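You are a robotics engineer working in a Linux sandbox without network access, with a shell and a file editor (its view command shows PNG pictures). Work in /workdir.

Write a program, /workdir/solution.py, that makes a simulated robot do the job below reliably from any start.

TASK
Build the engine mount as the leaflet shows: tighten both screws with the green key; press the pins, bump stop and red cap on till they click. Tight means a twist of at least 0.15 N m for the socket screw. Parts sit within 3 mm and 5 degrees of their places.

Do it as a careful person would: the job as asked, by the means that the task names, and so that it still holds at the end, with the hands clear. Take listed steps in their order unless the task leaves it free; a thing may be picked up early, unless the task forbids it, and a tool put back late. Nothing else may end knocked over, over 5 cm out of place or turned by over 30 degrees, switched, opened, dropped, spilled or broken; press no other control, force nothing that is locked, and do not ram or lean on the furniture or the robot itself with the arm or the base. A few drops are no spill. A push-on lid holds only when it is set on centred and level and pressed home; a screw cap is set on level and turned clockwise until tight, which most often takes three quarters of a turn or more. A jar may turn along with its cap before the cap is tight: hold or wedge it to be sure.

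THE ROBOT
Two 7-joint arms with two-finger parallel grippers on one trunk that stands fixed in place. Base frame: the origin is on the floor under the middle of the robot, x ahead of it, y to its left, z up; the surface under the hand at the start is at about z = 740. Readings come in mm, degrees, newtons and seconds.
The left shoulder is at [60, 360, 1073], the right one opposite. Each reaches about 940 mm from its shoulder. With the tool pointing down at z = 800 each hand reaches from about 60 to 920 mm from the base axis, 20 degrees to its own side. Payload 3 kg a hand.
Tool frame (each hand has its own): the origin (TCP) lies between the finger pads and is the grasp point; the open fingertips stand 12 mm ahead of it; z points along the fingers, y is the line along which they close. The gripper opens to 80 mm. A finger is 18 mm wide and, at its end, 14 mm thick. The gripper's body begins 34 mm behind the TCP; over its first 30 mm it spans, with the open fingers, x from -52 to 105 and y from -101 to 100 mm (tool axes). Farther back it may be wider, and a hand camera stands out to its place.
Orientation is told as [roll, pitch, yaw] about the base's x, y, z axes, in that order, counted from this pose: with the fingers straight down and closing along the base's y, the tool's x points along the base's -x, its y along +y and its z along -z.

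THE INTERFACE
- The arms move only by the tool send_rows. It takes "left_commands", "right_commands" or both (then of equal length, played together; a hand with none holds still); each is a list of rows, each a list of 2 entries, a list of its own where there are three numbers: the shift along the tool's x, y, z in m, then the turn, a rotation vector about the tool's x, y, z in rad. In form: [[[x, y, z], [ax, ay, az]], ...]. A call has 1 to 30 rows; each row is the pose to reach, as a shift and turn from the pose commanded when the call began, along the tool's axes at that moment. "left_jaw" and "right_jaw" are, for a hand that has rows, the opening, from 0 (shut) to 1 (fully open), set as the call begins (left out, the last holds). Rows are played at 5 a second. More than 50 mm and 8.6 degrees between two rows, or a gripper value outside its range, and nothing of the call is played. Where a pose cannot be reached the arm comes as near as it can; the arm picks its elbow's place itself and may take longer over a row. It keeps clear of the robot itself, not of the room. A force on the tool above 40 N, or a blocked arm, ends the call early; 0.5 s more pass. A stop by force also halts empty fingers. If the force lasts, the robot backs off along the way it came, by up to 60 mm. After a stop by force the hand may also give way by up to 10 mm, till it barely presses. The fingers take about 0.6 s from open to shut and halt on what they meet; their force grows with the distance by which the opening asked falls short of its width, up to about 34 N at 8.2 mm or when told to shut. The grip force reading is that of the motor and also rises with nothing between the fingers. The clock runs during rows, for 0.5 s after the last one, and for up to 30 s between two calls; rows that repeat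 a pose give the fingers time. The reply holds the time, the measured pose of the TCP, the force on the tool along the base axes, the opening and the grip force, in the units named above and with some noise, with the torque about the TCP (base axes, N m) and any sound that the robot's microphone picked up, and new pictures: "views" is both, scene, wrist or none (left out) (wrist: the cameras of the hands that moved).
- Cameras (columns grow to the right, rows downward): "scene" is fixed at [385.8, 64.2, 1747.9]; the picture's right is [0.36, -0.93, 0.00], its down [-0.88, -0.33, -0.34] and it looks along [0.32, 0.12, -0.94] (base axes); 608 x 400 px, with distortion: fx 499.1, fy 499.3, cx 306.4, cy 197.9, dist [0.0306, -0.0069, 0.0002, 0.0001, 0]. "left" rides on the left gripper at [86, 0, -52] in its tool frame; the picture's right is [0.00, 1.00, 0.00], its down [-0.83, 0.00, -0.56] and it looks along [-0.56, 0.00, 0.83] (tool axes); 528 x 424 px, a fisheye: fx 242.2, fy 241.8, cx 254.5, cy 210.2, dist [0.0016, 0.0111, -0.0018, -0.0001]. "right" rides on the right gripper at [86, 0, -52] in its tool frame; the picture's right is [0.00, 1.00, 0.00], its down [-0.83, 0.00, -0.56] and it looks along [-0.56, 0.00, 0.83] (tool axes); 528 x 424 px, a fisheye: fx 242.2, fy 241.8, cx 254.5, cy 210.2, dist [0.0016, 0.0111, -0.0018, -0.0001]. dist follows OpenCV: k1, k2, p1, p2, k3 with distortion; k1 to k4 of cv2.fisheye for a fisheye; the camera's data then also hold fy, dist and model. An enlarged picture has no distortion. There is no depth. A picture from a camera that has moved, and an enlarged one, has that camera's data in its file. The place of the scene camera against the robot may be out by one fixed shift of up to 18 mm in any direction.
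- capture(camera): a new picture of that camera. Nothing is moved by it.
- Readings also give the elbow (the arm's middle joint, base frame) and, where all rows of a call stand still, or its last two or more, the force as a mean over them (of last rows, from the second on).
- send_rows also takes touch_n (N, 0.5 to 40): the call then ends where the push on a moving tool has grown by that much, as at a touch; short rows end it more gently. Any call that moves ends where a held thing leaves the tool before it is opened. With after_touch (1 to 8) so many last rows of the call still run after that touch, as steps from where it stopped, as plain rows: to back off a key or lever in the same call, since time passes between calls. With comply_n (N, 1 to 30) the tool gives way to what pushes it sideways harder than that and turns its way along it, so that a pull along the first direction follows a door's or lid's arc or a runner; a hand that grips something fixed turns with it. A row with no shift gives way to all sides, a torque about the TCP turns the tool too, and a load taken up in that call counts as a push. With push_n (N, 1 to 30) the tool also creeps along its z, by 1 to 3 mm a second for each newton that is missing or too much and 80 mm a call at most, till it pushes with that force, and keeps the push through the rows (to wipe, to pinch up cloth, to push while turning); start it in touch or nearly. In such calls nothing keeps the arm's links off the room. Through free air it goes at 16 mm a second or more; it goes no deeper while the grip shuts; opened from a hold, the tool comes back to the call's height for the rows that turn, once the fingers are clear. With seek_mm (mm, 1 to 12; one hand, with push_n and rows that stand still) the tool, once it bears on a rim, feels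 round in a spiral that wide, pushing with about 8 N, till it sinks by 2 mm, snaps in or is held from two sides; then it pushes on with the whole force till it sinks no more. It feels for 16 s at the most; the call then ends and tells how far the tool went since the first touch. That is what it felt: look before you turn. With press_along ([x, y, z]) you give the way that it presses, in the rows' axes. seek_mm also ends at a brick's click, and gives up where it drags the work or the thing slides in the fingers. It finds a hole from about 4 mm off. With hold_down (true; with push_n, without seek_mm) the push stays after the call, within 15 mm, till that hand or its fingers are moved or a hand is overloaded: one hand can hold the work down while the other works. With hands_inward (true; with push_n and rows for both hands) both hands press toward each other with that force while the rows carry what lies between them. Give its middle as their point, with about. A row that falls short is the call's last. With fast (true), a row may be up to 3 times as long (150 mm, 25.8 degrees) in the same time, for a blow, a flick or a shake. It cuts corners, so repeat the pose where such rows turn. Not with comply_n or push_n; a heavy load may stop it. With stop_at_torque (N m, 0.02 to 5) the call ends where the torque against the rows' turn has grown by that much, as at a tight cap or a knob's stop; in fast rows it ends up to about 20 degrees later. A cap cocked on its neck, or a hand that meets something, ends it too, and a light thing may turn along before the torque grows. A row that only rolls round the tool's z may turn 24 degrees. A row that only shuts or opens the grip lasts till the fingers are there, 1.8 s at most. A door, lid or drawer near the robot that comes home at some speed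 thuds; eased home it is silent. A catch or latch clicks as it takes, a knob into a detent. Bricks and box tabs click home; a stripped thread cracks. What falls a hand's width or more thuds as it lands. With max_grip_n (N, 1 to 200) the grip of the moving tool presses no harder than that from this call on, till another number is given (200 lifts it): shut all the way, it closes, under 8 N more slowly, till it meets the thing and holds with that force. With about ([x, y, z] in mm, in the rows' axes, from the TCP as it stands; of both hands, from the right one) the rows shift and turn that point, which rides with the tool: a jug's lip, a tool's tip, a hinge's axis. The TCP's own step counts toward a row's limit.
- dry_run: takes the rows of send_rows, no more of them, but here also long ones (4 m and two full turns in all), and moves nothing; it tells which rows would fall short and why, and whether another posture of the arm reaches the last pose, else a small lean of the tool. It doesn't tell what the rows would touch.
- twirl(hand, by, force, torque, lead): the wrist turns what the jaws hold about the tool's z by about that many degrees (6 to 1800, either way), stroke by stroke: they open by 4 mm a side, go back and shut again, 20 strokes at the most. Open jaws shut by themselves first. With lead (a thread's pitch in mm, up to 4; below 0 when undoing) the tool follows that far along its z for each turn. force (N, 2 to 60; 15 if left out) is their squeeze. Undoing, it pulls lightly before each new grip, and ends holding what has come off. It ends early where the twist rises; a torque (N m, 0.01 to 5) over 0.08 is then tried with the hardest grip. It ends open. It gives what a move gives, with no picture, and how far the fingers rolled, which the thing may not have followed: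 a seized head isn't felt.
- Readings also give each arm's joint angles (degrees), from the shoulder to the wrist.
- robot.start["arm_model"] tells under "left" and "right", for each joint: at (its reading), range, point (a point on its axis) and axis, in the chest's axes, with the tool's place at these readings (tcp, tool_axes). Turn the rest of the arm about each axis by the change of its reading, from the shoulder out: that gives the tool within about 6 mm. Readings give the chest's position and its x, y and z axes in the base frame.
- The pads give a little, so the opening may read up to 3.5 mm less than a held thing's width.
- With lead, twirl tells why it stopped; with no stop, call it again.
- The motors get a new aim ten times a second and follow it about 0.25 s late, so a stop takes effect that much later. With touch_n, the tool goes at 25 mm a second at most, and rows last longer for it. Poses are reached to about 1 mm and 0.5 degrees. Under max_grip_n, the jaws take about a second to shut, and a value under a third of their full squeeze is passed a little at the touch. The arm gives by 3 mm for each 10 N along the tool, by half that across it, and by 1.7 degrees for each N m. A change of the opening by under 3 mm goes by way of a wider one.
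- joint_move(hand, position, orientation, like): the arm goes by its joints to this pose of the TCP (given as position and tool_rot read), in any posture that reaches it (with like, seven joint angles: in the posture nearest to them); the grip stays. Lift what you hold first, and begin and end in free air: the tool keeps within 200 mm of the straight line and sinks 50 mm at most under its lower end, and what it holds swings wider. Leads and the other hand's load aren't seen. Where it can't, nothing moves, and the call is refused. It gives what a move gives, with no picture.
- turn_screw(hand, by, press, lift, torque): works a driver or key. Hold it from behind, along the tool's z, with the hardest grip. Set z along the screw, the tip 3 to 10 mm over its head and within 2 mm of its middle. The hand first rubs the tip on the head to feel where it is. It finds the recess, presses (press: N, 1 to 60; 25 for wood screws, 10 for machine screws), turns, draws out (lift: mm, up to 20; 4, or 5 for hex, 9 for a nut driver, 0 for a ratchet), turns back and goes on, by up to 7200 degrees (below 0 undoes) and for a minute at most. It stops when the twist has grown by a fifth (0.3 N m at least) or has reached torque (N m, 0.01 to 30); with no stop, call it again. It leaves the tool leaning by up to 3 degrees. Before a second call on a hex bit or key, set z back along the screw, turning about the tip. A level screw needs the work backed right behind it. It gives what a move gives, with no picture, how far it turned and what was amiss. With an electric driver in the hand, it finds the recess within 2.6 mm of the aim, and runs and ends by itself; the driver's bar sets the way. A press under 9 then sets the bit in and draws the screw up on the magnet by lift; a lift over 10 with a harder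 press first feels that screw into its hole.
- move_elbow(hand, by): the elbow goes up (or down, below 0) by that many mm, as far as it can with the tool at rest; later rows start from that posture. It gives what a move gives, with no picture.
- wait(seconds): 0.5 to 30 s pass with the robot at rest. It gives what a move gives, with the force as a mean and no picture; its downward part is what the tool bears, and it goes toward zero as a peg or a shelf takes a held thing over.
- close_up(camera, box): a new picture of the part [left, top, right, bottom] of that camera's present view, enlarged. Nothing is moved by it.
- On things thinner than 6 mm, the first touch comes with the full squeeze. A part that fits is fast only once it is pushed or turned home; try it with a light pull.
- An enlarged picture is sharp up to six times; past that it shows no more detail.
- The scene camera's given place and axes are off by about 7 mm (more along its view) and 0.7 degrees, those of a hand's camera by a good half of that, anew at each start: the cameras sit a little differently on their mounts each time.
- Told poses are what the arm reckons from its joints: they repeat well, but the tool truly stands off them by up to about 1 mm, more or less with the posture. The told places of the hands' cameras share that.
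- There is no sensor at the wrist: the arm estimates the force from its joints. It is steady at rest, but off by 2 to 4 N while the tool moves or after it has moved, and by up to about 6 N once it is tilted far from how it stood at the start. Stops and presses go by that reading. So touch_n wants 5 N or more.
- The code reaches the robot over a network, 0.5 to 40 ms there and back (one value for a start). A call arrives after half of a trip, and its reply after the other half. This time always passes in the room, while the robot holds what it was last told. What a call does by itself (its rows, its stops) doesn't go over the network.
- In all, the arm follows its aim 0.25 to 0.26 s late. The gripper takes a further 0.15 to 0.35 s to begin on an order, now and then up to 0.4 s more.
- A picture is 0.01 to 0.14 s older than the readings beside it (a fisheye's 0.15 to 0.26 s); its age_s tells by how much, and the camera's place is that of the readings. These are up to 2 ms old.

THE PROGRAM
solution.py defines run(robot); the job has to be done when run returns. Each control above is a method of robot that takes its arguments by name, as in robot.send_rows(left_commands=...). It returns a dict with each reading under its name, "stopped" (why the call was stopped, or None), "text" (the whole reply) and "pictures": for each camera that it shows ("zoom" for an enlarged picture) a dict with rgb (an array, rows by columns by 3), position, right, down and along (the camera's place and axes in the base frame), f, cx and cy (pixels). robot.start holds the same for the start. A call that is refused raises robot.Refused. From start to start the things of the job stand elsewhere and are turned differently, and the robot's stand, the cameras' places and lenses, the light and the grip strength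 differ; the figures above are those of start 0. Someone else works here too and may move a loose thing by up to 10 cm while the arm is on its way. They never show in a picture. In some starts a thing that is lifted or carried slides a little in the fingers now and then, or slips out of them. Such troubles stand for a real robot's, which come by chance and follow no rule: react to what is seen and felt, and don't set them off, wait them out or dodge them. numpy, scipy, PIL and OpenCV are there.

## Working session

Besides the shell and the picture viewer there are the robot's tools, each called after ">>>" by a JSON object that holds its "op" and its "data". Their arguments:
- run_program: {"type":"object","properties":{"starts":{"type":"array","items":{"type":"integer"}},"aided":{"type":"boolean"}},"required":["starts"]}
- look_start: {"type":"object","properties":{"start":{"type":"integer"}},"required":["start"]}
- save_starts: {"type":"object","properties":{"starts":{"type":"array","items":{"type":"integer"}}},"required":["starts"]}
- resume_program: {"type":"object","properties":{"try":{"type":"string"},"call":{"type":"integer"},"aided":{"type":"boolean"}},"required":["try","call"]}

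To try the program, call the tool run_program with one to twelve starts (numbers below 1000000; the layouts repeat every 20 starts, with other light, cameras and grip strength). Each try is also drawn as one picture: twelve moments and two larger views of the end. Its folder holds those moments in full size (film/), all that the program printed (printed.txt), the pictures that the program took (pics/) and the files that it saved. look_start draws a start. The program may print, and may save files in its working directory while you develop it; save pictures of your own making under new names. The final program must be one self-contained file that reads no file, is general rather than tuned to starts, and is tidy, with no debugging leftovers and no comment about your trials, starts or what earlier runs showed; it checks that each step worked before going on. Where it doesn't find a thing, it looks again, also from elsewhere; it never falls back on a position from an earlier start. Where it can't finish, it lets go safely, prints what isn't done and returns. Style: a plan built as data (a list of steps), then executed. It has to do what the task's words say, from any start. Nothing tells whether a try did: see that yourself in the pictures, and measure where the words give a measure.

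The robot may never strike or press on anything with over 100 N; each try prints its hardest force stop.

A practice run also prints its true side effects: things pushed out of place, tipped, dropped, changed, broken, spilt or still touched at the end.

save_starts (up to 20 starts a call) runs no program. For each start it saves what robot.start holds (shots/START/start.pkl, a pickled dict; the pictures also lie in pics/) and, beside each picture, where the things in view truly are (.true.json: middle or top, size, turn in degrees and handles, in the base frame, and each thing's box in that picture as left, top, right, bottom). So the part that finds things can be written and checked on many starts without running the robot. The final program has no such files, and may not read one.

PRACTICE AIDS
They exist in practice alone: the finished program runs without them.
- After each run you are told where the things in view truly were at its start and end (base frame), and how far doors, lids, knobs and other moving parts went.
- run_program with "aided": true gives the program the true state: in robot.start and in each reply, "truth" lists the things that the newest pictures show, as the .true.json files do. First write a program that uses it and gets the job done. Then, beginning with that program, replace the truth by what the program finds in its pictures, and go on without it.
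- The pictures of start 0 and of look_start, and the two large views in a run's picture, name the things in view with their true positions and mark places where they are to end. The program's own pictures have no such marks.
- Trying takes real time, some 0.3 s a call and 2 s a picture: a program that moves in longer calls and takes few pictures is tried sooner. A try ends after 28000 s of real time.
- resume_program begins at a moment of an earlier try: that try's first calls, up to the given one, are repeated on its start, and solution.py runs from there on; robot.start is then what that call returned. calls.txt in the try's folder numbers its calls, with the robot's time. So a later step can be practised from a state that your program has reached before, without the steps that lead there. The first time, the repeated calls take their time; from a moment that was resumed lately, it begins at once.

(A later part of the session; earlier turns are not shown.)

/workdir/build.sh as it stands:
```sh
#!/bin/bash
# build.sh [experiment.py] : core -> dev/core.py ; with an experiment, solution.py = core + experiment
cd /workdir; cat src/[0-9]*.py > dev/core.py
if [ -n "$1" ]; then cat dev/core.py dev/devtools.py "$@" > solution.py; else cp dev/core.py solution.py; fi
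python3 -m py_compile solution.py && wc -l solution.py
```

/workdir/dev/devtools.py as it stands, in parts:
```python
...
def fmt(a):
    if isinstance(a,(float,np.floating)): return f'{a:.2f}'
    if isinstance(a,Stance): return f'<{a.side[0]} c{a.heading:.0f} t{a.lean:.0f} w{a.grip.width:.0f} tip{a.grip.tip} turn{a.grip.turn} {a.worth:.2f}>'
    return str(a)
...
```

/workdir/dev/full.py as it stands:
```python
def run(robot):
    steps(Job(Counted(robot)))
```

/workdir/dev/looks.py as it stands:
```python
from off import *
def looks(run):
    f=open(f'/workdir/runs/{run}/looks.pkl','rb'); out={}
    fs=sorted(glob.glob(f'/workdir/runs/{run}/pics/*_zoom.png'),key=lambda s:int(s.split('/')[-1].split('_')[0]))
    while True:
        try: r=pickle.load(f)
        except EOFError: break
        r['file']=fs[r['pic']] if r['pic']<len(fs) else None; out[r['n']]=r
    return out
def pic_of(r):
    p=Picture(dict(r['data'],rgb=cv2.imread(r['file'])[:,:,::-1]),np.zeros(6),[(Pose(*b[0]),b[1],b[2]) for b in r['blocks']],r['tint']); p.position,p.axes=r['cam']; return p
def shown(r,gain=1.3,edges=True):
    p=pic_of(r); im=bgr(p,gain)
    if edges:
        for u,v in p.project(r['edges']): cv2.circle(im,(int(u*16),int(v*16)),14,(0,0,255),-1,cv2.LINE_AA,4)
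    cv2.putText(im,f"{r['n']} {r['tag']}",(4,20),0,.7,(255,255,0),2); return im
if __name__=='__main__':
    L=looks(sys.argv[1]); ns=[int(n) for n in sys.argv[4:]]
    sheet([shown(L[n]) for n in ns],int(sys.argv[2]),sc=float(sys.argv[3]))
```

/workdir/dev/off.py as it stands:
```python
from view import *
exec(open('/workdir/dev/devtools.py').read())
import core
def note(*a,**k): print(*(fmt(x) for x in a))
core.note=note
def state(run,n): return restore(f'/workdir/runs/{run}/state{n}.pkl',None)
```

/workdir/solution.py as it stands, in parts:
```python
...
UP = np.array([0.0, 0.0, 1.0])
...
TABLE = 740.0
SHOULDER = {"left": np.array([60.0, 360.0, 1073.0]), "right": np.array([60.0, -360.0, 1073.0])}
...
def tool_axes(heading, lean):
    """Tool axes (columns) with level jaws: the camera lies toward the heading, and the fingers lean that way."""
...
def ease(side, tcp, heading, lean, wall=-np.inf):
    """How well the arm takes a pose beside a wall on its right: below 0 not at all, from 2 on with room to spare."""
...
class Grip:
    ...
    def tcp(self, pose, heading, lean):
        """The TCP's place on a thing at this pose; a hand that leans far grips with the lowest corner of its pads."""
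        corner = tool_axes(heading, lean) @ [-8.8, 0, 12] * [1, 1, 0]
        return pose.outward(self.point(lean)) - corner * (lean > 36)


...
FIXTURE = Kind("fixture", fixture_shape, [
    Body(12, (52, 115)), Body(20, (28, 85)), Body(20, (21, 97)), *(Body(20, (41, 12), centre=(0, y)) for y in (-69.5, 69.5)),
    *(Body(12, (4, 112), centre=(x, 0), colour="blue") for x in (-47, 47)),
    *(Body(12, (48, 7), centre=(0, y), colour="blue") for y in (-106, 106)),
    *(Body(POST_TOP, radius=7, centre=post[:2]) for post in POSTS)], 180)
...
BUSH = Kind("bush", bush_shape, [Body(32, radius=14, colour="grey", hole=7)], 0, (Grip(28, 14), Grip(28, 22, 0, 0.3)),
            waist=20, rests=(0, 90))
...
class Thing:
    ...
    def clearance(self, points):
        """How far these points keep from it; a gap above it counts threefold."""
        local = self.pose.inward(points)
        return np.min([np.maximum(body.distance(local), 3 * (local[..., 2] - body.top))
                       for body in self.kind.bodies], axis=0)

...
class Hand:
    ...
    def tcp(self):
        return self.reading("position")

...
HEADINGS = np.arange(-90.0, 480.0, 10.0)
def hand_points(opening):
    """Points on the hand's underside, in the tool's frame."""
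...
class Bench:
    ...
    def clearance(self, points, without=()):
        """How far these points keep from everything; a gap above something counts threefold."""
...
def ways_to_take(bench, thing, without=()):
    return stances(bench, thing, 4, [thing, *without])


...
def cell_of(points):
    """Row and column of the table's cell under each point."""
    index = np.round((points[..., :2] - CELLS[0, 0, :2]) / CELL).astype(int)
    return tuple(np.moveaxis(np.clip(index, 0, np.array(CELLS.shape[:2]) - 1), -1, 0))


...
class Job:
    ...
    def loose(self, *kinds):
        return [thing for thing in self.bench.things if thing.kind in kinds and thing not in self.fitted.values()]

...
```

View /workdir/runs/043_start112/film.png

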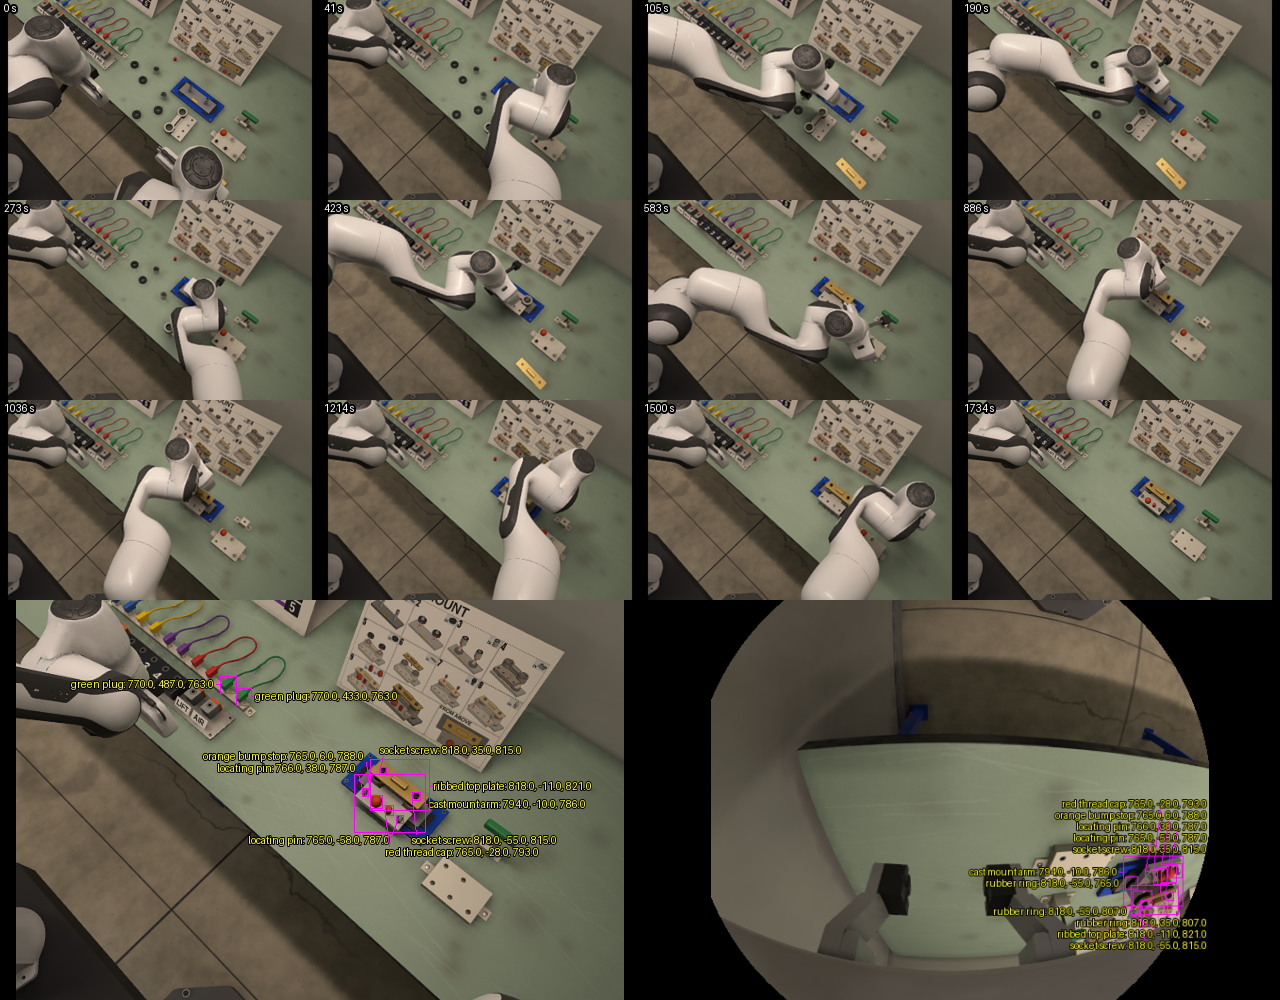

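>>> {"op": "run_program", "data": {"starts": [100,101,102,103,104,105,106,107,108,109,110,111]}}

```text
start 100: the program ran to its end; ended at 2433 s after 1330 calls; force stops 0; side effects: none; picture: runs/044_start100/film.png
truly, at the start (base frame, mm): rubber ring middle [714.0, 412.0, 745.0], turned 179.0 degrees; rubber ring middle [802.0, 332.0, 745.0], turned -106.0 degrees; rubber ring middle [705.0, 180.0, 745.0], turned 38.0 degrees; rubber ring middle [598.0, 114.0, 745.0], turned 134.0 degrees; mount bush middle [737.0, -17.0, 756.0], turned 106.0 degrees; mount bush middle [735.0, 247.0, 756.0], turned 118.0 degrees; cast mount arm middle [645.0, -9.0, 756.0], turned 98.0 degrees; ribbed top plate middle [628.0, -232.0, 748.0], turned 42.0 degrees; socket screw middle [714.0, -141.0, 754.0], turned -90.0 degrees; socket screw middle [714.0, -185.0, 754.0], turned -90.0 degrees; locating pin middle [714.0, -229.0, 761.0], turned -90.0 degrees; locating pin middle [762.0, -185.0, 761.0], turned -90.0 degrees; orange bump stop middle [762.0, -141.0, 761.0], turned -90.0 degrees; red thread cap middle [803.0, -155.0, 750.0], turned 82.0 degrees; green t-handle key middle [858.0, -180.0, 792.0], turned -90.0 degrees; mount foot middle [818.0, 40.0, 782.0], turned -90.0 degrees
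truly, at the end (base frame, mm): rubber ring middle [819.0, -5.0, 807.0], turned 79.0 degrees; rubber ring middle [819.0, 85.0, 807.0], turned -158.0 degrees; rubber ring middle [819.0, 85.0, 765.0], turned -22.0 degrees; rubber ring middle [819.0, -5.0, 765.0], turned 167.0 degrees; mount bush middle [818.0, 85.0, 786.0], turned 115.0 degrees; mount bush middle [818.0, -5.0, 786.0], turned 37.0 degrees; cast mount arm middle [794.0, 40.0, 786.0], turned -90.0 degrees; ribbed top plate middle [818.0, 40.0, 821.0], turned -90.0 degrees; socket screw middle [818.0, 85.0, 815.0], turned 133.0 degrees; socket screw middle [818.0, -5.0, 815.0], turned 59.0 degrees; locating pin middle [765.0, -8.0, 787.0], turned 89.0 degrees; locating pin middle [765.0, 88.0, 787.0], turned -156.0 degrees; orange bump stop middle [766.0, 56.0, 789.0], turned -1.0 degrees; red thread cap middle [765.0, 22.0, 793.0], turned 171.0 degrees; green plug middle [770.0, 483.0, 763.0], turned 90.0 degrees; green plug middle [770.0, 537.0, 763.0], turned 90.0 degrees
fit the lower ring 2: the ring is no longer where it was
tighten screw 2: the key has slid in the fingers
press on the pin 1: the pin slipped out of the fingers
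press on the pin 1: the pin slipped out of the fingers
the engine mount is built

start 101: the program ran to its end; ended at 549 s after 280 calls; force stops 0; side effects: none; picture: runs/044_start101/film.png
truly, at the start (base frame, mm): rubber ring middle [762.0, 39.0, 745.0], turned 105.0 degrees; rubber ring middle [743.0, 121.0, 745.0], turned 176.0 degrees; rubber ring middle [658.0, 0.0, 745.0], turned -46.0 degrees; rubber ring middle [587.0, 9.0, 745.0], turned -18.0 degrees; mount bush middle [746.0, -99.0, 756.0], turned 143.0 degrees; mount bush middle [906.0, -114.0, 756.0], turned -81.0 degrees; cast mount arm middle [659.0, -130.0, 756.0], turned -90.0 degrees; ribbed top plate middle [615.0, -341.0, 748.0], turned -79.0 degrees; socket screw middle [714.0, -341.0, 754.0], turned -90.0 degrees; socket screw middle [714.0, -385.0, 754.0], turned -90.0 degrees; locating pin middle [714.0, -429.0, 761.0], turned -90.0 degrees; locating pin middle [762.0, -385.0, 761.0], turned -90.0 degrees; orange bump stop middle [762.0, -341.0, 761.0], turned -90.0 degrees; red thread cap middle [751.0, -480.0, 750.0], turned -52.0 degrees; green t-handle key middle [858.0, -380.0, 792.0], turned -90.0 degrees; green plug middle [770.0, 283.0, 763.0], turned 90.0 degrees
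truly, at the end (base frame, mm): rubber ring middle [818.0, -115.0, 765.0], turned 94.0 degrees; rubber ring middle [743.0, 121.0, 745.0], turned 176.0 degrees; rubber ring middle [818.0, -205.0, 765.0], turned 163.0 degrees; rubber ring middle [587.0, 9.0, 745.0], turned -18.0 degrees; mount bush middle [818.0, -115.0, 786.0], turned 144.0 degrees; mount bush middle [906.0, -114.0, 756.0], turned -81.0 degrees; cast mount arm middle [659.0, -130.0, 756.0], turned -90.0 degrees; ribbed top plate middle [615.0, -341.0, 748.0], turned -79.0 degrees; socket screw middle [714.0, -341.0, 754.0], turned -90.0 degrees; socket screw middle [714.0, -385.0, 754.0], turned -90.0 degrees; locating pin middle [714.0, -429.0, 761.0], turned -90.0 degrees; locating pin middle [762.0, -385.0, 761.0], turned -90.0 degrees; orange bump stop middle [762.0, -341.0, 761.0], turned -90.0 degrees; red thread cap middle [751.0, -480.0, 750.0], turned -52.0 degrees; red plug middle [770.0, 447.0, 763.0], turned 90.0 degrees; red plug middle [770.0, 393.0, 763.0], turned 90.0 degrees
fit the bush 2: the hands find no way to bring a bush to its seat
fit the bush 2: the hands find no way to bring a bush to its seat
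fit the bush 2: the hands find no way to bring a bush to its seat
fit the bush 2: the hands find no way to bring a bush to its seat
fit the bush 2: the hands find no way to bring a bush to its seat
fit the bush 2: the hands find no way to bring a bush to its seat
not done: fit the bush 2; make room for the cast arm; fit the cast arm; fit the upper ring 1; fit the upper ring 2; fit the plate; fit the screw 1; fit the screw 2; tighten screw 1; tighten screw 2; put the key back; press on the pin 1; press on the pin 2; press on the bump stop; press on the cap; leave the key in its stand

start 102: the program ran to its end; ended at 1564 s after 796 calls; force stops 0; side effects: none; picture: runs/044_start102/film.png
truly, at the start (base frame, mm): rubber ring middle [733.0, -119.0, 745.0], turned -80.0 degrees; rubber ring middle [729.0, 18.0, 745.0], turned 64.0 degrees; rubber ring middle [635.0, 195.0, 745.0], turned 79.0 degrees; rubber ring middle [662.0, 120.0, 745.0], turned -23.0 degrees; mount bush middle [767.0, 94.0, 756.0], turned -23.0 degrees; mount bush middle [821.0, 84.0, 756.0], turned -60.0 degrees; cast mount arm middle [624.0, -91.0, 756.0], turned 177.0 degrees; ribbed top plate middle [684.0, -268.0, 748.0], turned -176.0 degrees; socket screw middle [714.0, -341.0, 754.0], turned -90.0 degrees; socket screw middle [714.0, -385.0, 754.0], turned -90.0 degrees; locating pin middle [714.0, -429.0, 761.0], turned -90.0 degrees; locating pin middle [762.0, -385.0, 761.0], turned -90.0 degrees; orange bump stop middle [762.0, -341.0, 761.0], turned -90.0 degrees; red thread cap middle [809.0, -550.0, 750.0], turned -139.0 degrees; green t-handle key middle [858.0, -380.0, 792.0], turned -90.0 degrees; green plug middle [770.0, 283.0, 763.0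], turned 90.0 degrees
truly, at the end (base frame, mm): rubber ring middle [819.0, -114.0, 765.0], turned 109.0 degrees; rubber ring middle [818.0, -205.0, 765.0], turned -92.0 degrees; rubber ring middle [818.0, -204.0, 807.0], turned 8.0 degrees; rubber ring middle [819.0, -114.0, 807.0], turned 176.0 degrees; mount bush middle [818.0, -204.0, 786.0], turned 46.0 degrees; mount bush middle [818.0, -114.0, 786.0], turned -141.0 degrees; cast mount arm middle [794.0, -159.0, 786.0], turned -90.0 degrees; ribbed top plate middle [818.0, -159.0, 821.0], turned 90.0 degrees; socket screw middle [818.0, -114.0, 815.0], turned -21.0 degrees; socket screw middle [818.0, -204.0, 815.0], turned -38.0 degrees; locating pin middle [765.0, -207.0, 787.0], turned 50.0 degrees; locating pin middle [766.0, -111.0, 787.0], turned 29.0 degrees; orange bump stop middle [766.0, -143.0, 788.0], turned 50.0 degrees; red thread cap middle [765.0, -177.0, 793.0], turned -109.0 degrees; red plug middle [770.0, 447.0, 763.0], turned 90.0 degrees; red plug middle [770.0, 393.0, 763.0], turned 90.0 degrees
fit the lower ring 2: the ring is no longer where it was
the engine mount is built

start 103: the program ran to its end; ended at 1645 s after 898 calls; force stops 0; side effects: none; picture: runs/044_start103/film.png
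truly, at the start (base frame, mm): rubber ring middle [754.0, 167.0, 745.0], turned -11.0 degrees; rubber ring middle [873.0, 104.0, 745.0], turned -54.0 degrees; rubber ring middle [738.0, 249.0, 745.0], turned 77.0 degrees; rubber ring middle [788.0, 99.0, 745.0], turned -168.0 degrees; mount bush middle [874.0, 255.0, 756.0], turned -154.0 degrees; mount bush middle [713.0, 327.0, 756.0], turned 177.0 degrees; cast mount arm middle [671.0, -63.0, 756.0], turned 151.0 degrees; ribbed top plate middle [630.0, -256.0, 748.0], turned 92.0 degrees; socket screw middle [714.0, -241.0, 754.0], turned -90.0 degrees; socket screw middle [714.0, -285.0, 754.0], turned -90.0 degrees; locating pin middle [714.0, -329.0, 761.0], turned -90.0 degrees; locating pin middle [762.0, -285.0, 761.0], turned -90.0 degrees; orange bump stop middle [762.0, -241.0, 761.0], turned -90.0 degrees; red thread cap middle [651.0, 144.0, 750.0], turned 40.0 degrees; green t-handle key middle [858.0, -280.0, 792.0], turned -90.0 degrees; green plug middle [770.0, 383.0, 763.0], turned 90.0 degrees
truly, at the end (base frame, mm): rubber ring middle [818.0, -105.0, 765.0], turned 14.0 degrees; rubber ring middle [818.0, -15.0, 807.0], turned -35.0 degrees; rubber ring middle [818.0, -104.0, 807.0], turned -13.0 degrees; rubber ring middle [818.0, -14.0, 765.0], turned 113.0 degrees; mount bush middle [819.0, -14.0, 786.0], turned 165.0 degrees; mount bush middle [818.0, -104.0, 786.0], turned 65.0 degrees; cast mount arm middle [794.0, -59.0, 786.0], turned -91.0 degrees; ribbed top plate middle [818.0, -58.0, 821.0], turned -90.0 degrees; socket screw middle [818.0, -14.0, 815.0], turned -10.0 degrees; socket screw middle [818.0, -104.0, 815.0], turned 11.0 degrees; locating pin middle [765.0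, -106.0, 787.0], turned 69.0 degrees; locating pin middle [766.0, -10.0, 787.0], turned -79.0 degrees; orange bump stop middle [765.0, -42.0, 788.0], turned 70.0 degrees; red thread cap middle [765.0, -76.0, 793.0], turned 10.0 degrees; green plug middle [770.0, 437.0, 763.0], turned 90.0 degrees; red plug middle [770.0, 493.0, 763.0], turned 90.0 degrees
the engine mount is built

start 104: the program ran to its end; ended at 1473 s after 763 calls; force stops 0; side effects: none; picture: runs/044_start104/film.png
truly, at the start (base frame, mm): rubber ring middle [599.0, 98.0, 745.0], turned -104.0 degrees; rubber ring middle [740.0, 38.0, 745.0], turned -41.0 degrees; rubber ring middle [714.0, 116.0, 745.0], turned 124.0 degrees; rubber ring middle [862.0, -19.0, 745.0], turned -73.0 degrees; mount bush middle [863.0, 43.0, 756.0], turned -100.0 degrees; mount bush middle [646.0, 170.0, 756.0], turned -119.0 degrees; cast mount arm middle [620.0, -95.0, 756.0], turned 97.0 degrees; ribbed top plate middle [624.0, -410.0, 748.0], turned -82.0 degrees; socket screw middle [714.0, -341.0, 754.0], turned -90.0 degrees; socket screw middle [714.0, -385.0, 754.0], turned -90.0 degrees; locating pin middle [714.0, -429.0, 761.0], turned -90.0 degrees; locating pin middle [762.0, -385.0, 761.0], turned -90.0 degrees; orange bump stop middle [762.0, -341.0, 761.0], turned -90.0 degrees; red thread cap middle [736.0, -26.0, 750.0], turned -39.0 degrees; green plug middle [770.0, 283.0, 763.0], turned 90.0 degrees; green plug middle [770.0, 337.0, 763.0], turned 90.0 degrees
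truly, at the end (base frame, mm): rubber ring middle [818.0, -205.0, 807.0], turned 65.0 degrees; rubber ring middle [819.0, -115.0, 765.0], turned -52.0 degrees; rubber ring middle [818.0, -205.0, 765.0], turned 53.0 degrees; rubber ring middle [819.0, -115.0, 807.0], turned 177.0 degrees; mount bush middle [819.0, -115.0, 786.0], turned -140.0 degrees; mount bush middle [818.0, -205.0, 786.0], turned -180.0 degrees; cast mount arm middle [794.0, -159.0, 786.0], turned -91.0 degrees; ribbed top plate middle [819.0, -160.0, 821.0], turned -90.0 degrees; socket screw middle [818.0, -115.0, 815.0], turned -5.0 degrees; socket screw middle [818.0, -205.0, 815.0], turned -6.0 degrees; locating pin middle [765.0, -207.0, 787.0], turned 60.0 degrees; locating pin middle [766.0, -111.0, 787.0], turned 19.0 degrees; orange bump stop middle [765.0, -143.0, 788.0], turned 60.0 degrees; red thread cap middle [765.0, -177.0, 793.0], turned -39.0 degrees; red plug middle [770.0, 447.0, 763.0], turned 90.0 degrees; red plug middle [770.0, 393.0, 763.0], turned 90.0 degrees
the engine mount is built

start 105: the program ran to its end; ended at 1738 s after 842 calls; force stops 0; side effects: none; picture: runs/044_start105/film.png
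truly, at the start (base frame, mm): rubber ring middle [720.0, 195.0, 745.0], turned 171.0 degrees; rubber ring middle [645.0, 180.0, 745.0], turned 96.0 degrees; rubber ring middle [731.0, 82.0, 745.0], turned 154.0 degrees; rubber ring middle [810.0, 145.0, 745.0], turned 119.0 degrees; mount bush middle [809.0, 72.0, 756.0], turned 157.0 degrees; mount bush middle [665.0, 123.0, 756.0], turned 174.0 degrees; cast mount arm middle [666.0, -85.0, 756.0], turned 57.0 degrees; ribbed top plate middle [616.0, -266.0, 748.0], turned 129.0 degrees; socket screw middle [714.0, -291.0, 754.0], turned -90.0 degrees; socket screw middle [714.0, -335.0, 754.0], turned -90.0 degrees; locating pin middle [714.0, -379.0, 761.0], turned -90.0 degrees; locating pin middle [762.0, -335.0, 761.0], turned -90.0 degrees; orange bump stop middle [762.0, -291.0, 761.0], turned -90.0 degrees; red thread cap middle [900.0, -328.0, 750.0], turned -91.0 degrees; green t-handle key middle [858.0, -330.0, 792.0], turned -90.0 degrees; green plug middle [770.0, 333.0, 763.0], turned 90.0 degrees
truly, at the end (base frame, mm): rubber ring middle [819.0, -155.0, 765.0], turned -139.0 degrees; rubber ring middle [818.0, -155.0, 807.0], turned 45.0 degrees; rubber ring middle [819.0, -65.0, 765.0], turned 30.0 degrees; rubber ring middle [819.0, -65.0, 807.0], turned 48.0 degrees; mount bush middle [819.0, -65.0, 786.0], turned -123.0 degrees; mount bush middle [818.0, -155.0, 786.0], turned -5.0 degrees; cast mount arm middle [794.0, -110.0, 786.0], turned -91.0 degrees; ribbed top plate middle [819.0, -111.0, 821.0], turned -91.0 degrees; socket screw middle [818.0, -65.0, 815.0], turned 48.0 degrees; socket screw middle [818.0, -155.0, 815.0], turned -31.0 degrees; locating pin middle [766.0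, -158.0, 788.0], turned 31.0 degrees; locating pin middle [766.0, -62.0, 787.0], turned 29.0 degrees; orange bump stop middle [766.0, -94.0, 788.0], turned 31.0 degrees; red thread cap middle [765.0, -128.0, 793.0], turned -1.0 degrees; red plug middle [770.0, 443.0, 763.0], turned 90.0 degrees; red plug middle [770.0, 497.0, 763.0], turned 90.0 degrees
fit the lower ring 1: the ring is no longer where it was
the engine mount is built

start 106: the program ran to its end; ended at 2214 s after 1208 calls; force stops 0; side effects: none; picture: runs/044_start106/film.png
truly, at the start (base frame, mm): rubber ring middle [738.0, 28.0, 745.0], turned 162.0 degrees; rubber ring middle [839.0, 149.0, 745.0], turned 172.0 degrees; rubber ring middle [805.0, 314.0, 745.0], turned -115.0 degrees; rubber ring middle [640.0, 378.0, 745.0], turned -10.0 degrees; mount bush middle [731.0, -80.0, 756.0], turned 144.0 degrees; mount bush middle [750.0, 145.0, 756.0], turned -154.0 degrees; cast mount arm middle [638.0, 136.0, 756.0], turned 79.0 degrees; ribbed top plate middle [620.0, -223.0, 748.0], turned 176.0 degrees; socket screw middle [714.0, -191.0, 754.0], turned -90.0 degrees; socket screw middle [714.0, -235.0, 754.0], turned -90.0 degrees; locating pin middle [714.0, -279.0, 761.0], turned -90.0 degrees; locating pin middle [762.0, -235.0, 761.0], turned -90.0 degrees; orange bump stop middle [762.0, -191.0, 761.0], turned -90.0 degrees; red thread cap middle [860.0, -311.0, 750.0], turned 16.0 degrees; green t-handle key middle [858.0, -230.0, 792.0], turned -90.0 degrees; green plug middle [770.0, 433.0, 763.0], turned 90.0 degrees
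truly, at the end (base frame, mm): rubber ring middle [819.0, 36.0, 765.0], turned 141.0 degrees; rubber ring middle [818.0, -54.0, 765.0], turned -106.0 degrees; rubber ring middle [819.0, 36.0, 807.0], turned 174.0 degrees; rubber ring middle [818.0, -54.0, 807.0], turned -120.0 degrees; mount bush middle [819.0, 36.0, 786.0], turned 138.0 degrees; mount bush middle [818.0, -54.0, 786.0], turned 68.0 degrees; cast mount arm middle [794.0, -9.0, 786.0], turned -91.0 degrees; ribbed top plate middle [818.0, -8.0, 821.0], turned -90.0 degrees; socket screw middle [818.0, 36.0, 815.0], turned 154.0 degrees; socket screw middle [818.0, -54.0, 815.0], turned -59.0 degrees; locating pin middle [764.0, -56.0, 787.0], turned -110.0 degrees; locating pin middle [766.0, 40.0, 787.0], turned -58.0 degrees; orange bump stop middle [765.0, 8.0, 788.0], turned 100.0 degrees; red thread cap middle [765.0, -26.0, 793.0], turned 26.0 degrees; green plug middle [770.0, 433.0, 763.0], turned 90.0 degrees; green plug middle [770.0, 487.0, 763.0], turned 90.0 degrees
fit the bush 1: the bush slipped out of the fingers
fit the bush 1: the bush slipped out of the fingers
press on the pin 2: the pin slipped out of the fingers
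the engine mount is built

start 107: the program ran to its end; ended at 1748 s after 913 calls; force stops 0; side effects: none; picture: runs/044_start107/film.png
truly, at the start (base frame, mm): rubber ring middle [775.0, 131.0, 745.0], turned 156.0 degrees; rubber ring middle [742.0, 203.0, 745.0], turned 57.0 degrees; rubber ring middle [638.0, 107.0, 745.0], turned 68.0 degrees; rubber ring middle [891.0, 71.0, 745.0], turned 51.0 degrees; mount bush middle [859.0, 187.0, 756.0], turned 7.0 degrees; mount bush middle [726.0, 68.0, 756.0], turned -66.0 degrees; cast mount arm middle [670.0, -65.0, 756.0], turned -96.0 degrees; ribbed top plate middle [622.0, -278.0, 748.0], turned -127.0 degrees; socket screw middle [714.0, -291.0, 754.0], turned -90.0 degrees; socket screw middle [714.0, -335.0, 754.0], turned -90.0 degrees; locating pin middle [714.0, -379.0, 761.0], turned -90.0 degrees; locating pin middle [762.0, -335.0, 761.0], turned -90.0 degrees; orange bump stop middle [762.0, -291.0, 761.0], turned -90.0 degrees; red thread cap middle [753.0, -46.0, 750.0], turned -63.0 degrees; green plug middle [770.0, 333.0, 763.0], turned 90.0 degrees; green plug middle [770.0, 387.0, 763.0], turned 90.0 degrees
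truly, at the end (base frame, mm): rubber ring middle [819.0, -65.0, 765.0], turned -124.0 degrees; rubber ring middle [819.0, -155.0, 807.0], turned -123.0 degrees; rubber ring middle [818.0, -155.0, 765.0], turned -101.0 degrees; rubber ring middle [819.0, -65.0, 807.0], turned 71.0 degrees; mount bush middle [818.0, -155.0, 786.0], turned -3.0 degrees; mount bush middle [819.0, -65.0, 786.0], turned -36.0 degrees; cast mount arm middle [794.0, -109.0, 786.0], turned -91.0 degrees; ribbed top plate middle [818.0, -110.0, 821.0], turned 90.0 degrees; socket screw middle [818.0, -65.0, 815.0], turned 35.0 degrees; socket screw middle [818.0, -155.0, 815.0], turned 9.0 degrees; locating pin middle [765.0, -157.0, 787.0], turned 80.0 degrees; locating pin middle [766.0, -61.0, 787.0], turned 30.0 degrees; orange bump stop middle [766.0, -93.0, 788.0], turned 81.0 degrees; red thread cap middle [765.0, -127.0, 793.0], turned 87.0 degrees; red plug middle [770.0, 443.0, 763.0], turned 90.0 degrees; red plug middle [770.0, 497.0, 763.0], turned 90.0 degrees
fit the bush 2: the bush is no longer where it was
the engine mount is built

start 108: the program ran to its end; ended at 1787 s after 924 calls; force stops 0; side effects: none; picture: runs/044_start108/film.png
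truly, at the start (base frame, mm): rubber ring middle [831.0, 183.0, 745.0], turned -157.0 degrees; rubber ring middle [646.0, 58.0, 745.0], turned 150.0 degrees; rubber ring middle [648.0, 221.0, 745.0], turned -171.0 degrees; rubber ring middle [754.0, 47.0, 745.0], turned 55.0 degrees; mount bush middle [728.0, 187.0, 756.0], turned 45.0 degrees; mount bush middle [731.0, -58.0, 756.0], turned -134.0 degrees; cast mount arm middle [629.0, -119.0, 756.0], turned -102.0 degrees; ribbed top plate middle [756.0, -480.0, 748.0], turned -32.0 degrees; socket screw middle [714.0, -291.0, 754.0], turned -90.0 degrees; socket screw middle [714.0, -335.0, 754.0], turned -90.0 degrees; locating pin middle [714.0, -379.0, 761.0], turned -90.0 degrees; locating pin middle [762.0, -335.0, 761.0], turned -90.0 degrees; orange bump stop middle [762.0, -291.0, 761.0], turned -90.0 degrees; red thread cap middle [622.0, -237.0, 750.0], turned 15.0 degrees; green t-handle key middle [858.0, -330.0, 792.0], turned -90.0 degrees; green plug middle [770.0, 333.0, 763.0], turned 90.0 degrees
truly, at the end (base frame, mm): rubber ring middle [819.0, -65.0, 807.0], turned 133.0 degrees; rubber ring middle [818.0, -155.0, 765.0], turned -12.0 degrees; rubber ring middle [818.0, -155.0, 807.0], turned -19.0 degrees; rubber ring middle [819.0, -65.0, 765.0], turned 114.0 degrees; mount bush middle [818.0, -155.0, 786.0], turned 89.0 degrees; mount bush middle [818.0, -65.0, 786.0], turned -110.0 degrees; cast mount arm middle [793.0, -109.0, 786.0], turned -91.0 degrees; ribbed top plate middle [819.0, -110.0, 821.0], turned 90.0 degrees; socket screw middle [818.0, -65.0, 815.0], turned -44.0 degrees; socket screw middle [818.0, -155.0, 815.0], turned 31.0 degrees; locating pin middle [764.0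, -157.0, 787.0], turned -1.0 degrees; locating pin middle [766.0, -61.0, 787.0], turned 20.0 degrees; orange bump stop middle [765.0, -93.0, 788.0], turned -50.0 degrees; red thread cap middle [765.0, -127.0, 793.0], turned -145.0 degrees; red plug middle [770.0, 443.0, 763.0], turned 90.0 degrees; red plug middle [770.0, 497.0, 763.0], turned 90.0 degrees
fit the lower ring 1: the ring is no longer where it was
fit the screw 2: the screw slipped out of the fingers
the engine mount is built

start 109: the program ran to its end; ended at 1480 s after 749 calls; force stops 0; side effects: none; picture: runs/044_start109/film.png
truly, at the start (base frame, mm): rubber ring middle [800.0, 237.0, 745.0], turned 103.0 degrees; rubber ring middle [668.0, 214.0, 745.0], turned 155.0 degrees; rubber ring middle [722.0, -62.0, 745.0], turned 15.0 degrees; rubber ring middle [617.0, 128.0, 745.0], turned 179.0 degrees; mount bush middle [809.0, -252.0, 756.0], turned 98.0 degrees; mount bush middle [865.0, 138.0, 756.0], turned -104.0 degrees; cast mount arm middle [622.0, -56.0, 756.0], turned -85.0 degrees; ribbed top plate middle [622.0, -207.0, 748.0], turned 30.0 degrees; socket screw middle [714.0, -241.0, 754.0], turned -90.0 degrees; socket screw middle [714.0, -285.0, 754.0], turned -90.0 degrees; locating pin middle [714.0, -329.0, 761.0], turned -90.0 degrees; locating pin middle [762.0, -285.0, 761.0], turned -90.0 degrees; orange bump stop middle [762.0, -241.0, 761.0], turned -90.0 degrees; red thread cap middle [708.0, 1.0, 750.0], turned 39.0 degrees; green plug middle [770.0, 383.0, 763.0], turned 90.0 degrees; green plug middle [770.0, 437.0, 763.0], turned 90.0 degrees
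truly, at the end (base frame, mm): rubber ring middle [818.0, -15.0, 807.0], turned 13.0 degrees; rubber ring middle [818.0, -105.0, 807.0], turned 65.0 degrees; rubber ring middle [818.0, -15.0, 765.0], turned 65.0 degrees; rubber ring middle [818.0, -105.0, 765.0], turned 18.0 degrees; mount bush middle [818.0, -105.0, 786.0], turned 97.0 degrees; mount bush middle [818.0, -15.0, 786.0], turned -124.0 degrees; cast mount arm middle [793.0, -59.0, 786.0], turned -91.0 degrees; ribbed top plate middle [817.0, -60.0, 821.0], turned -90.0 degrees; socket screw middle [818.0, -15.0, 815.0], turned -21.0 degrees; socket screw middle [818.0, -105.0, 815.0], turned 58.0 degrees; locating pin middle [764.0, -107.0, 787.0], turned 109.0 degrees; locating pin middle [766.0, -11.0, 787.0], turned -79.0 degrees; orange bump stop middle [765.0, -43.0, 788.0], turned 100.0 degrees; red thread cap middle [765.0, -77.0, 793.0], turned 9.0 degrees; green plug middle [770.0, 437.0, 763.0], turned 90.0 degrees; red plug middle [770.0, 493.0, 763.0], turned 90.0 degrees
the engine mount is built

start 110: the program ran to its end; ended at 1639 s after 828 calls; force stops 0; side effects: none; picture: runs/044_start110/film.png
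truly, at the start (base frame, mm): rubber ring middle [739.0, -123.0, 745.0], turned 178.0 degrees; rubber ring middle [785.0, 243.0, 745.0], turned -42.0 degrees; rubber ring middle [607.0, 196.0, 745.0], turned 37.0 degrees; rubber ring middle [688.0, 201.0, 745.0], turned -73.0 degrees; mount bush middle [849.0, 164.0, 756.0], turned -145.0 degrees; mount bush middle [710.0, 86.0, 756.0], turned 28.0 degrees; cast mount arm middle [609.0, -63.0, 756.0], turned 25.0 degrees; ribbed top plate middle [632.0, -442.0, 748.0], turned -16.0 degrees; socket screw middle [714.0, -291.0, 754.0], turned -90.0 degrees; socket screw middle [714.0, -335.0, 754.0], turned -90.0 degrees; locating pin middle [714.0, -379.0, 761.0], turned -90.0 degrees; locating pin middle [762.0, -335.0, 761.0], turned -90.0 degrees; orange bump stop middle [762.0, -291.0, 761.0], turned -90.0 degrees; red thread cap middle [810.0, 77.0, 750.0], turned -179.0 degrees; green t-handle key middle [858.0, -330.0, 792.0], turned -90.0 degrees; green plug middle [770.0, 333.0, 763.0], turned 90.0 degrees
truly, at the end (base frame, mm): rubber ring middle [819.0, -65.0, 765.0], turned 8.0 degrees; rubber ring middle [818.0, -155.0, 807.0], turned 107.0 degrees; rubber ring middle [818.0, -155.0, 765.0], turned 6.0 degrees; rubber ring middle [819.0, -65.0, 807.0], turned -154.0 degrees; mount bush middle [818.0, -155.0, 786.0], turned 36.0 degrees; mount bush middle [818.0, -65.0, 786.0], turned 37.0 degrees; cast mount arm middle [794.0, -109.0, 786.0], turned -91.0 degrees; ribbed top plate middle [818.0, -110.0, 821.0], turned 90.0 degrees; socket screw middle [818.0, -65.0, 815.0], turned -41.0 degrees; socket screw middle [818.0, -155.0, 815.0], turned -58.0 degrees; locating pin middle [765.0,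 -157.0, 787.0], turned 12.0 degrees; locating pin middle [766.0, -61.0, 787.0], turned 20.0 degrees; orange bump stop middle [765.0, -93.0, 788.0], turned 30.0 degrees; red thread cap middle [765.0, -127.0, 793.0], turned -119.0 degrees; red plug middle [770.0, 443.0, 763.0], turned 90.0 degrees; red plug middle [770.0, 497.0, 763.0], turned 90.0 degrees
fit the bush 2: the bush is no longer where it was
the engine mount is built

start 111: the program ran to its end; ended at 1622 s after 887 calls; force stops 0; side effects: none; picture: runs/044_start111/film.png
truly, at the start (base frame, mm): rubber ring middle [852.0, 265.0, 745.0], turned 157.0 degrees; rubber ring middle [671.0, 250.0, 745.0], turned -41.0 degrees; rubber ring middle [757.0, 204.0, 745.0], turned 179.0 degrees; rubber ring middle [601.0, 332.0, 745.0], turned -8.0 degrees; mount bush middle [594.0, 125.0, 756.0], turned 88.0 degrees; mount bush middle [606.0, 252.0, 756.0], turned -55.0 degrees; cast mount arm middle [658.0, 14.0, 756.0], turned 68.0 degrees; ribbed top plate middle [643.0, -210.0, 748.0], turned -78.0 degrees; socket screw middle [714.0, -191.0, 754.0], turned -90.0 degrees; socket screw middle [714.0, -235.0, 754.0], turned -90.0 degrees; locating pin middle [714.0, -279.0, 761.0], turned -90.0 degrees; locating pin middle [762.0, -235.0, 761.0], turned -90.0 degrees; orange bump stop middle [762.0, -191.0, 761.0], turned -90.0 degrees; red thread cap middle [855.0, 166.0, 750.0], turned 26.0 degrees; green t-handle key middle [858.0, -230.0, 792.0], turned -90.0 degrees; mount foot middle [818.0, -10.0, 782.0], turned -90.0 degrees
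truly, at the end (base frame, mm): rubber ring middle [818.0, -55.0, 765.0], turned 106.0 degrees; rubber ring middle [819.0, 35.0, 807.0], turned -122.0 degrees; rubber ring middle [819.0, 35.0, 765.0], turned 127.0 degrees; rubber ring middle [818.0, -55.0, 807.0], turned -98.0 degrees; mount bush middle [819.0, 35.0, 786.0], turned 18.0 degrees; mount bush middle [818.0, -55.0, 786.0], turned -146.0 degrees; cast mount arm middle [794.0, -9.0, 786.0], turned -91.0 degrees; ribbed top plate middle [819.0, -9.0, 821.0], turned 90.0 degrees; socket screw middle [818.0, 35.0, 815.0], turned 144.0 degrees; socket screw middle [818.0, -55.0, 815.0], turned 33.0 degrees; locating pin middle [765.0, -57.0, 787.0], turned 80.0 degrees; locating pin middle [766.0, 39.0, 787.0], turned -59.0 degrees; orange bump stop middle [765.0, 7.0, 788.0], turned 80.0 degrees; red thread cap middle [765.0, -27.0, 793.0], turned -95.0 degrees; green plug middle [770.0, 433.0, 763.0], turned 90.0 degrees; green plug middle [770.0, 487.0, 763.0], turned 90.0 degrees
the engine mount is built
```

```bash
cd /workdir; ls -d runs/*_start{1,21,41,61,81} 2>/dev/null | tr '\n' ' '; echo; for d in $(ls -d runs/*_start{1,21,41,61,81} 2>/dev/null | tail -4); do echo $d; grep -h -E "choose bush|carry bush|pick bush" $d/log.txt 2>/dev/null | cut -c1-170 | head -6; done
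```

```text
runs/002_start1 runs/005_start1 runs/006_start1 runs/007_start1 runs/008_start1 runs/009_start1 runs/010_start1 runs/011_start1 runs/031_start21 runs/032_start41 runs/034_start61 runs/035_start1 runs/036_start1 
runs/032_start41
[157] pick bush <l c-10 t20 w28 tip14 turn0 0.99> [746.46 -98.92 740.  ] [ 0.55  0.18 -0.  ] 0.74 0.00 #12
[190] pick bush <r c380 t40 w28 tip14 turn0 0.16> [ 906.46 -114.27  740.  ] [ 1.83  0.19 -0.  ] 0.89 0.00 #16
runs/034_start61
[128] pick bush <l c-10 t20 w28 tip14 turn0 0.99> [746.28 -99.12 740.  ] [ 0.85 -0.38  0.  ] 0.81 0.00 #12
[212] pick bush <r c380 t40 w28 tip14 turn0 0.09> [ 905.99 -113.96  740.  ] [ 1.67  0.46 -0.  ] 0.89 0.00 #29
runs/035_start1
runs/036_start1
```

View /workdir/runs/044_start101/film.png

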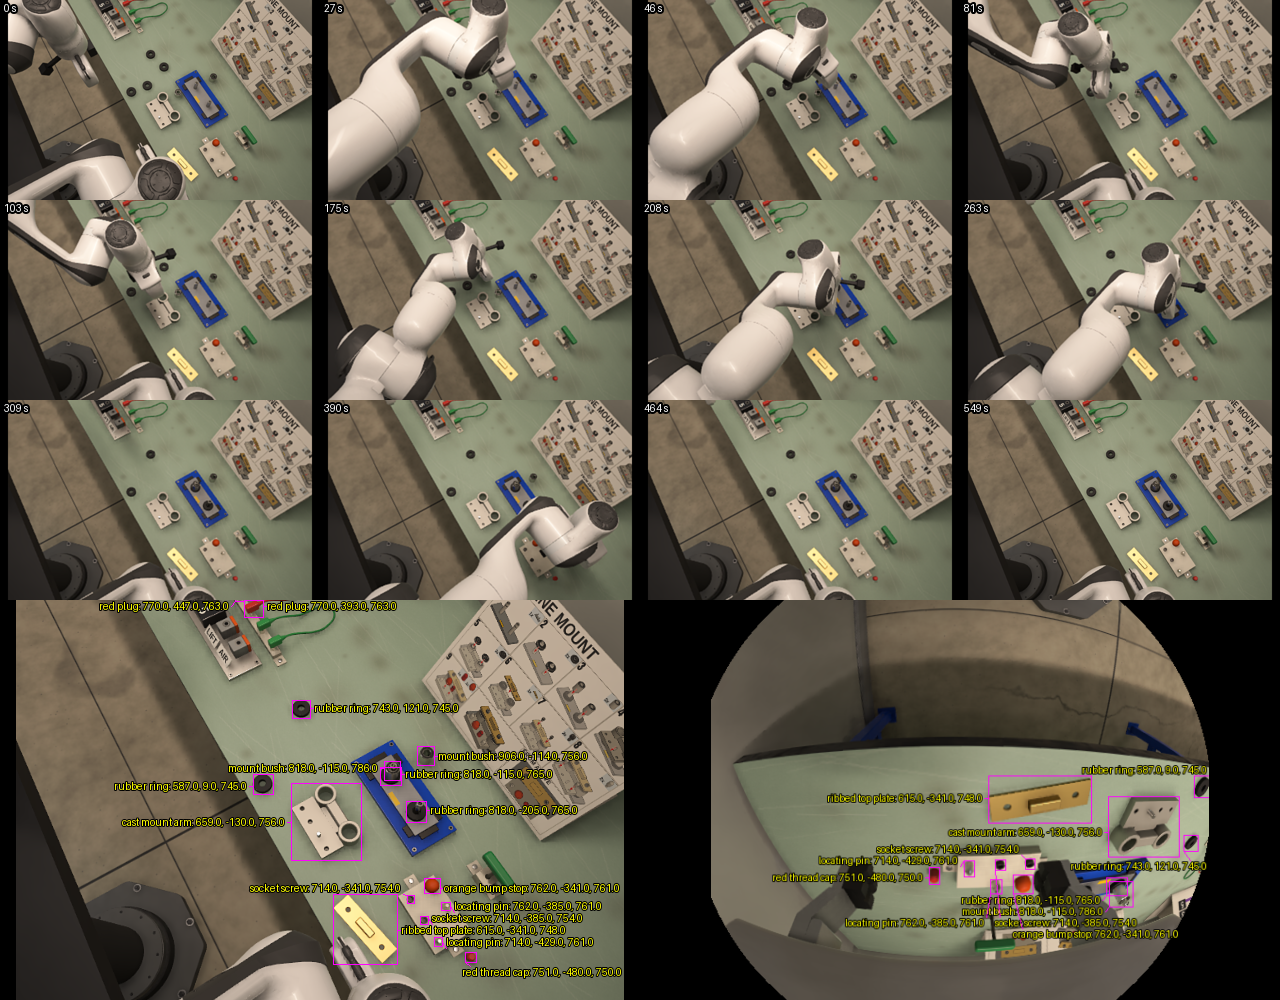

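```bash
cd /workdir && ./build.sh dev/full.py >/dev/null; cp bak/final_1.py solution.py; ls runs/034_start61/state* runs/032_start41/state* | tr '\n' ' '; cd dev && cat > t54.py <<'E'
from looks import *
core.note=lambda *a,**k:None
job=state('034_start61',4); b=job.bench
if not hasattr(b,'wall') or isinstance(b.wall,bool): b.wall=-780.
b.misses=[]
print([(t.kind.name,t.pose.position.round()) for t in b.things if t.kind in (BUSH,FIXTURE)],b.wall)
th=max(job.loose(BUSH),key=lambda t:t.pose.position[0])
print([fmt(s) for s in ways_to_take(b,th).values()])
for g in BUSH.grips:
  for side in SHOULDER:
    for lean in range(-40,60,5):
        H=HEADINGS; tcp=np.broadcast_to(g.tcp(th.pose,H,lean),(len(H),3)); rise=np.linspace(0,110,3)[:,None,None]*UP
        E=ease(side,tcp+rise,H,lean,b.wall); e=E.min(0); P=hand_points(36)@tool_axes(H,lean).transpose(0,2,1)+tcp[:,None]
        r=b.clearance(P,[th]).min(1); rc=(3*(P[...,2]-TABLE-b.clutter[cell_of(P)])).min(1)
        s=' '.join(f'{h:.0f}:{a:.1f}({a0:.1f})/{x:.0f}{"c"*int(x==y)}' for h,a,a0,x,y in zip(H,e,E[0],r,rc) if a0>-.6 and x>-12)
        if s: print(g.tip,side[0],lean,s)
print(b.clutter[cell_of(np.array([[x,-100.] for x in range(920,1010,10)]))])
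E
python3 t54.py
```

```text
runs/032_start41/state1.pkl runs/032_start41/state2.pkl runs/034_start61/state1.pkl runs/034_start61/state_22.pkl runs/034_start61/state_41.pkl Traceback (most recent call last):
  File "/workdir/dev/t54.py", line 3, in <module>
    job=state('034_start61',4); b=job.bench
  File "/workdir/dev/off.py", line 6, in state
    def state(run,n): return restore(f'/workdir/runs/{run}/state{n}.pkl',None)
                             ~~~~~~~^^^^^^^^^^^^^^^^^^^^^^^^^^^^^^^^^^^^^^^^^^
  File "<string>", line 91, in restore
FileNotFoundError: [Errno 2] No such file or directory: '/workdir/runs/034_start61/state4.pkl'
```

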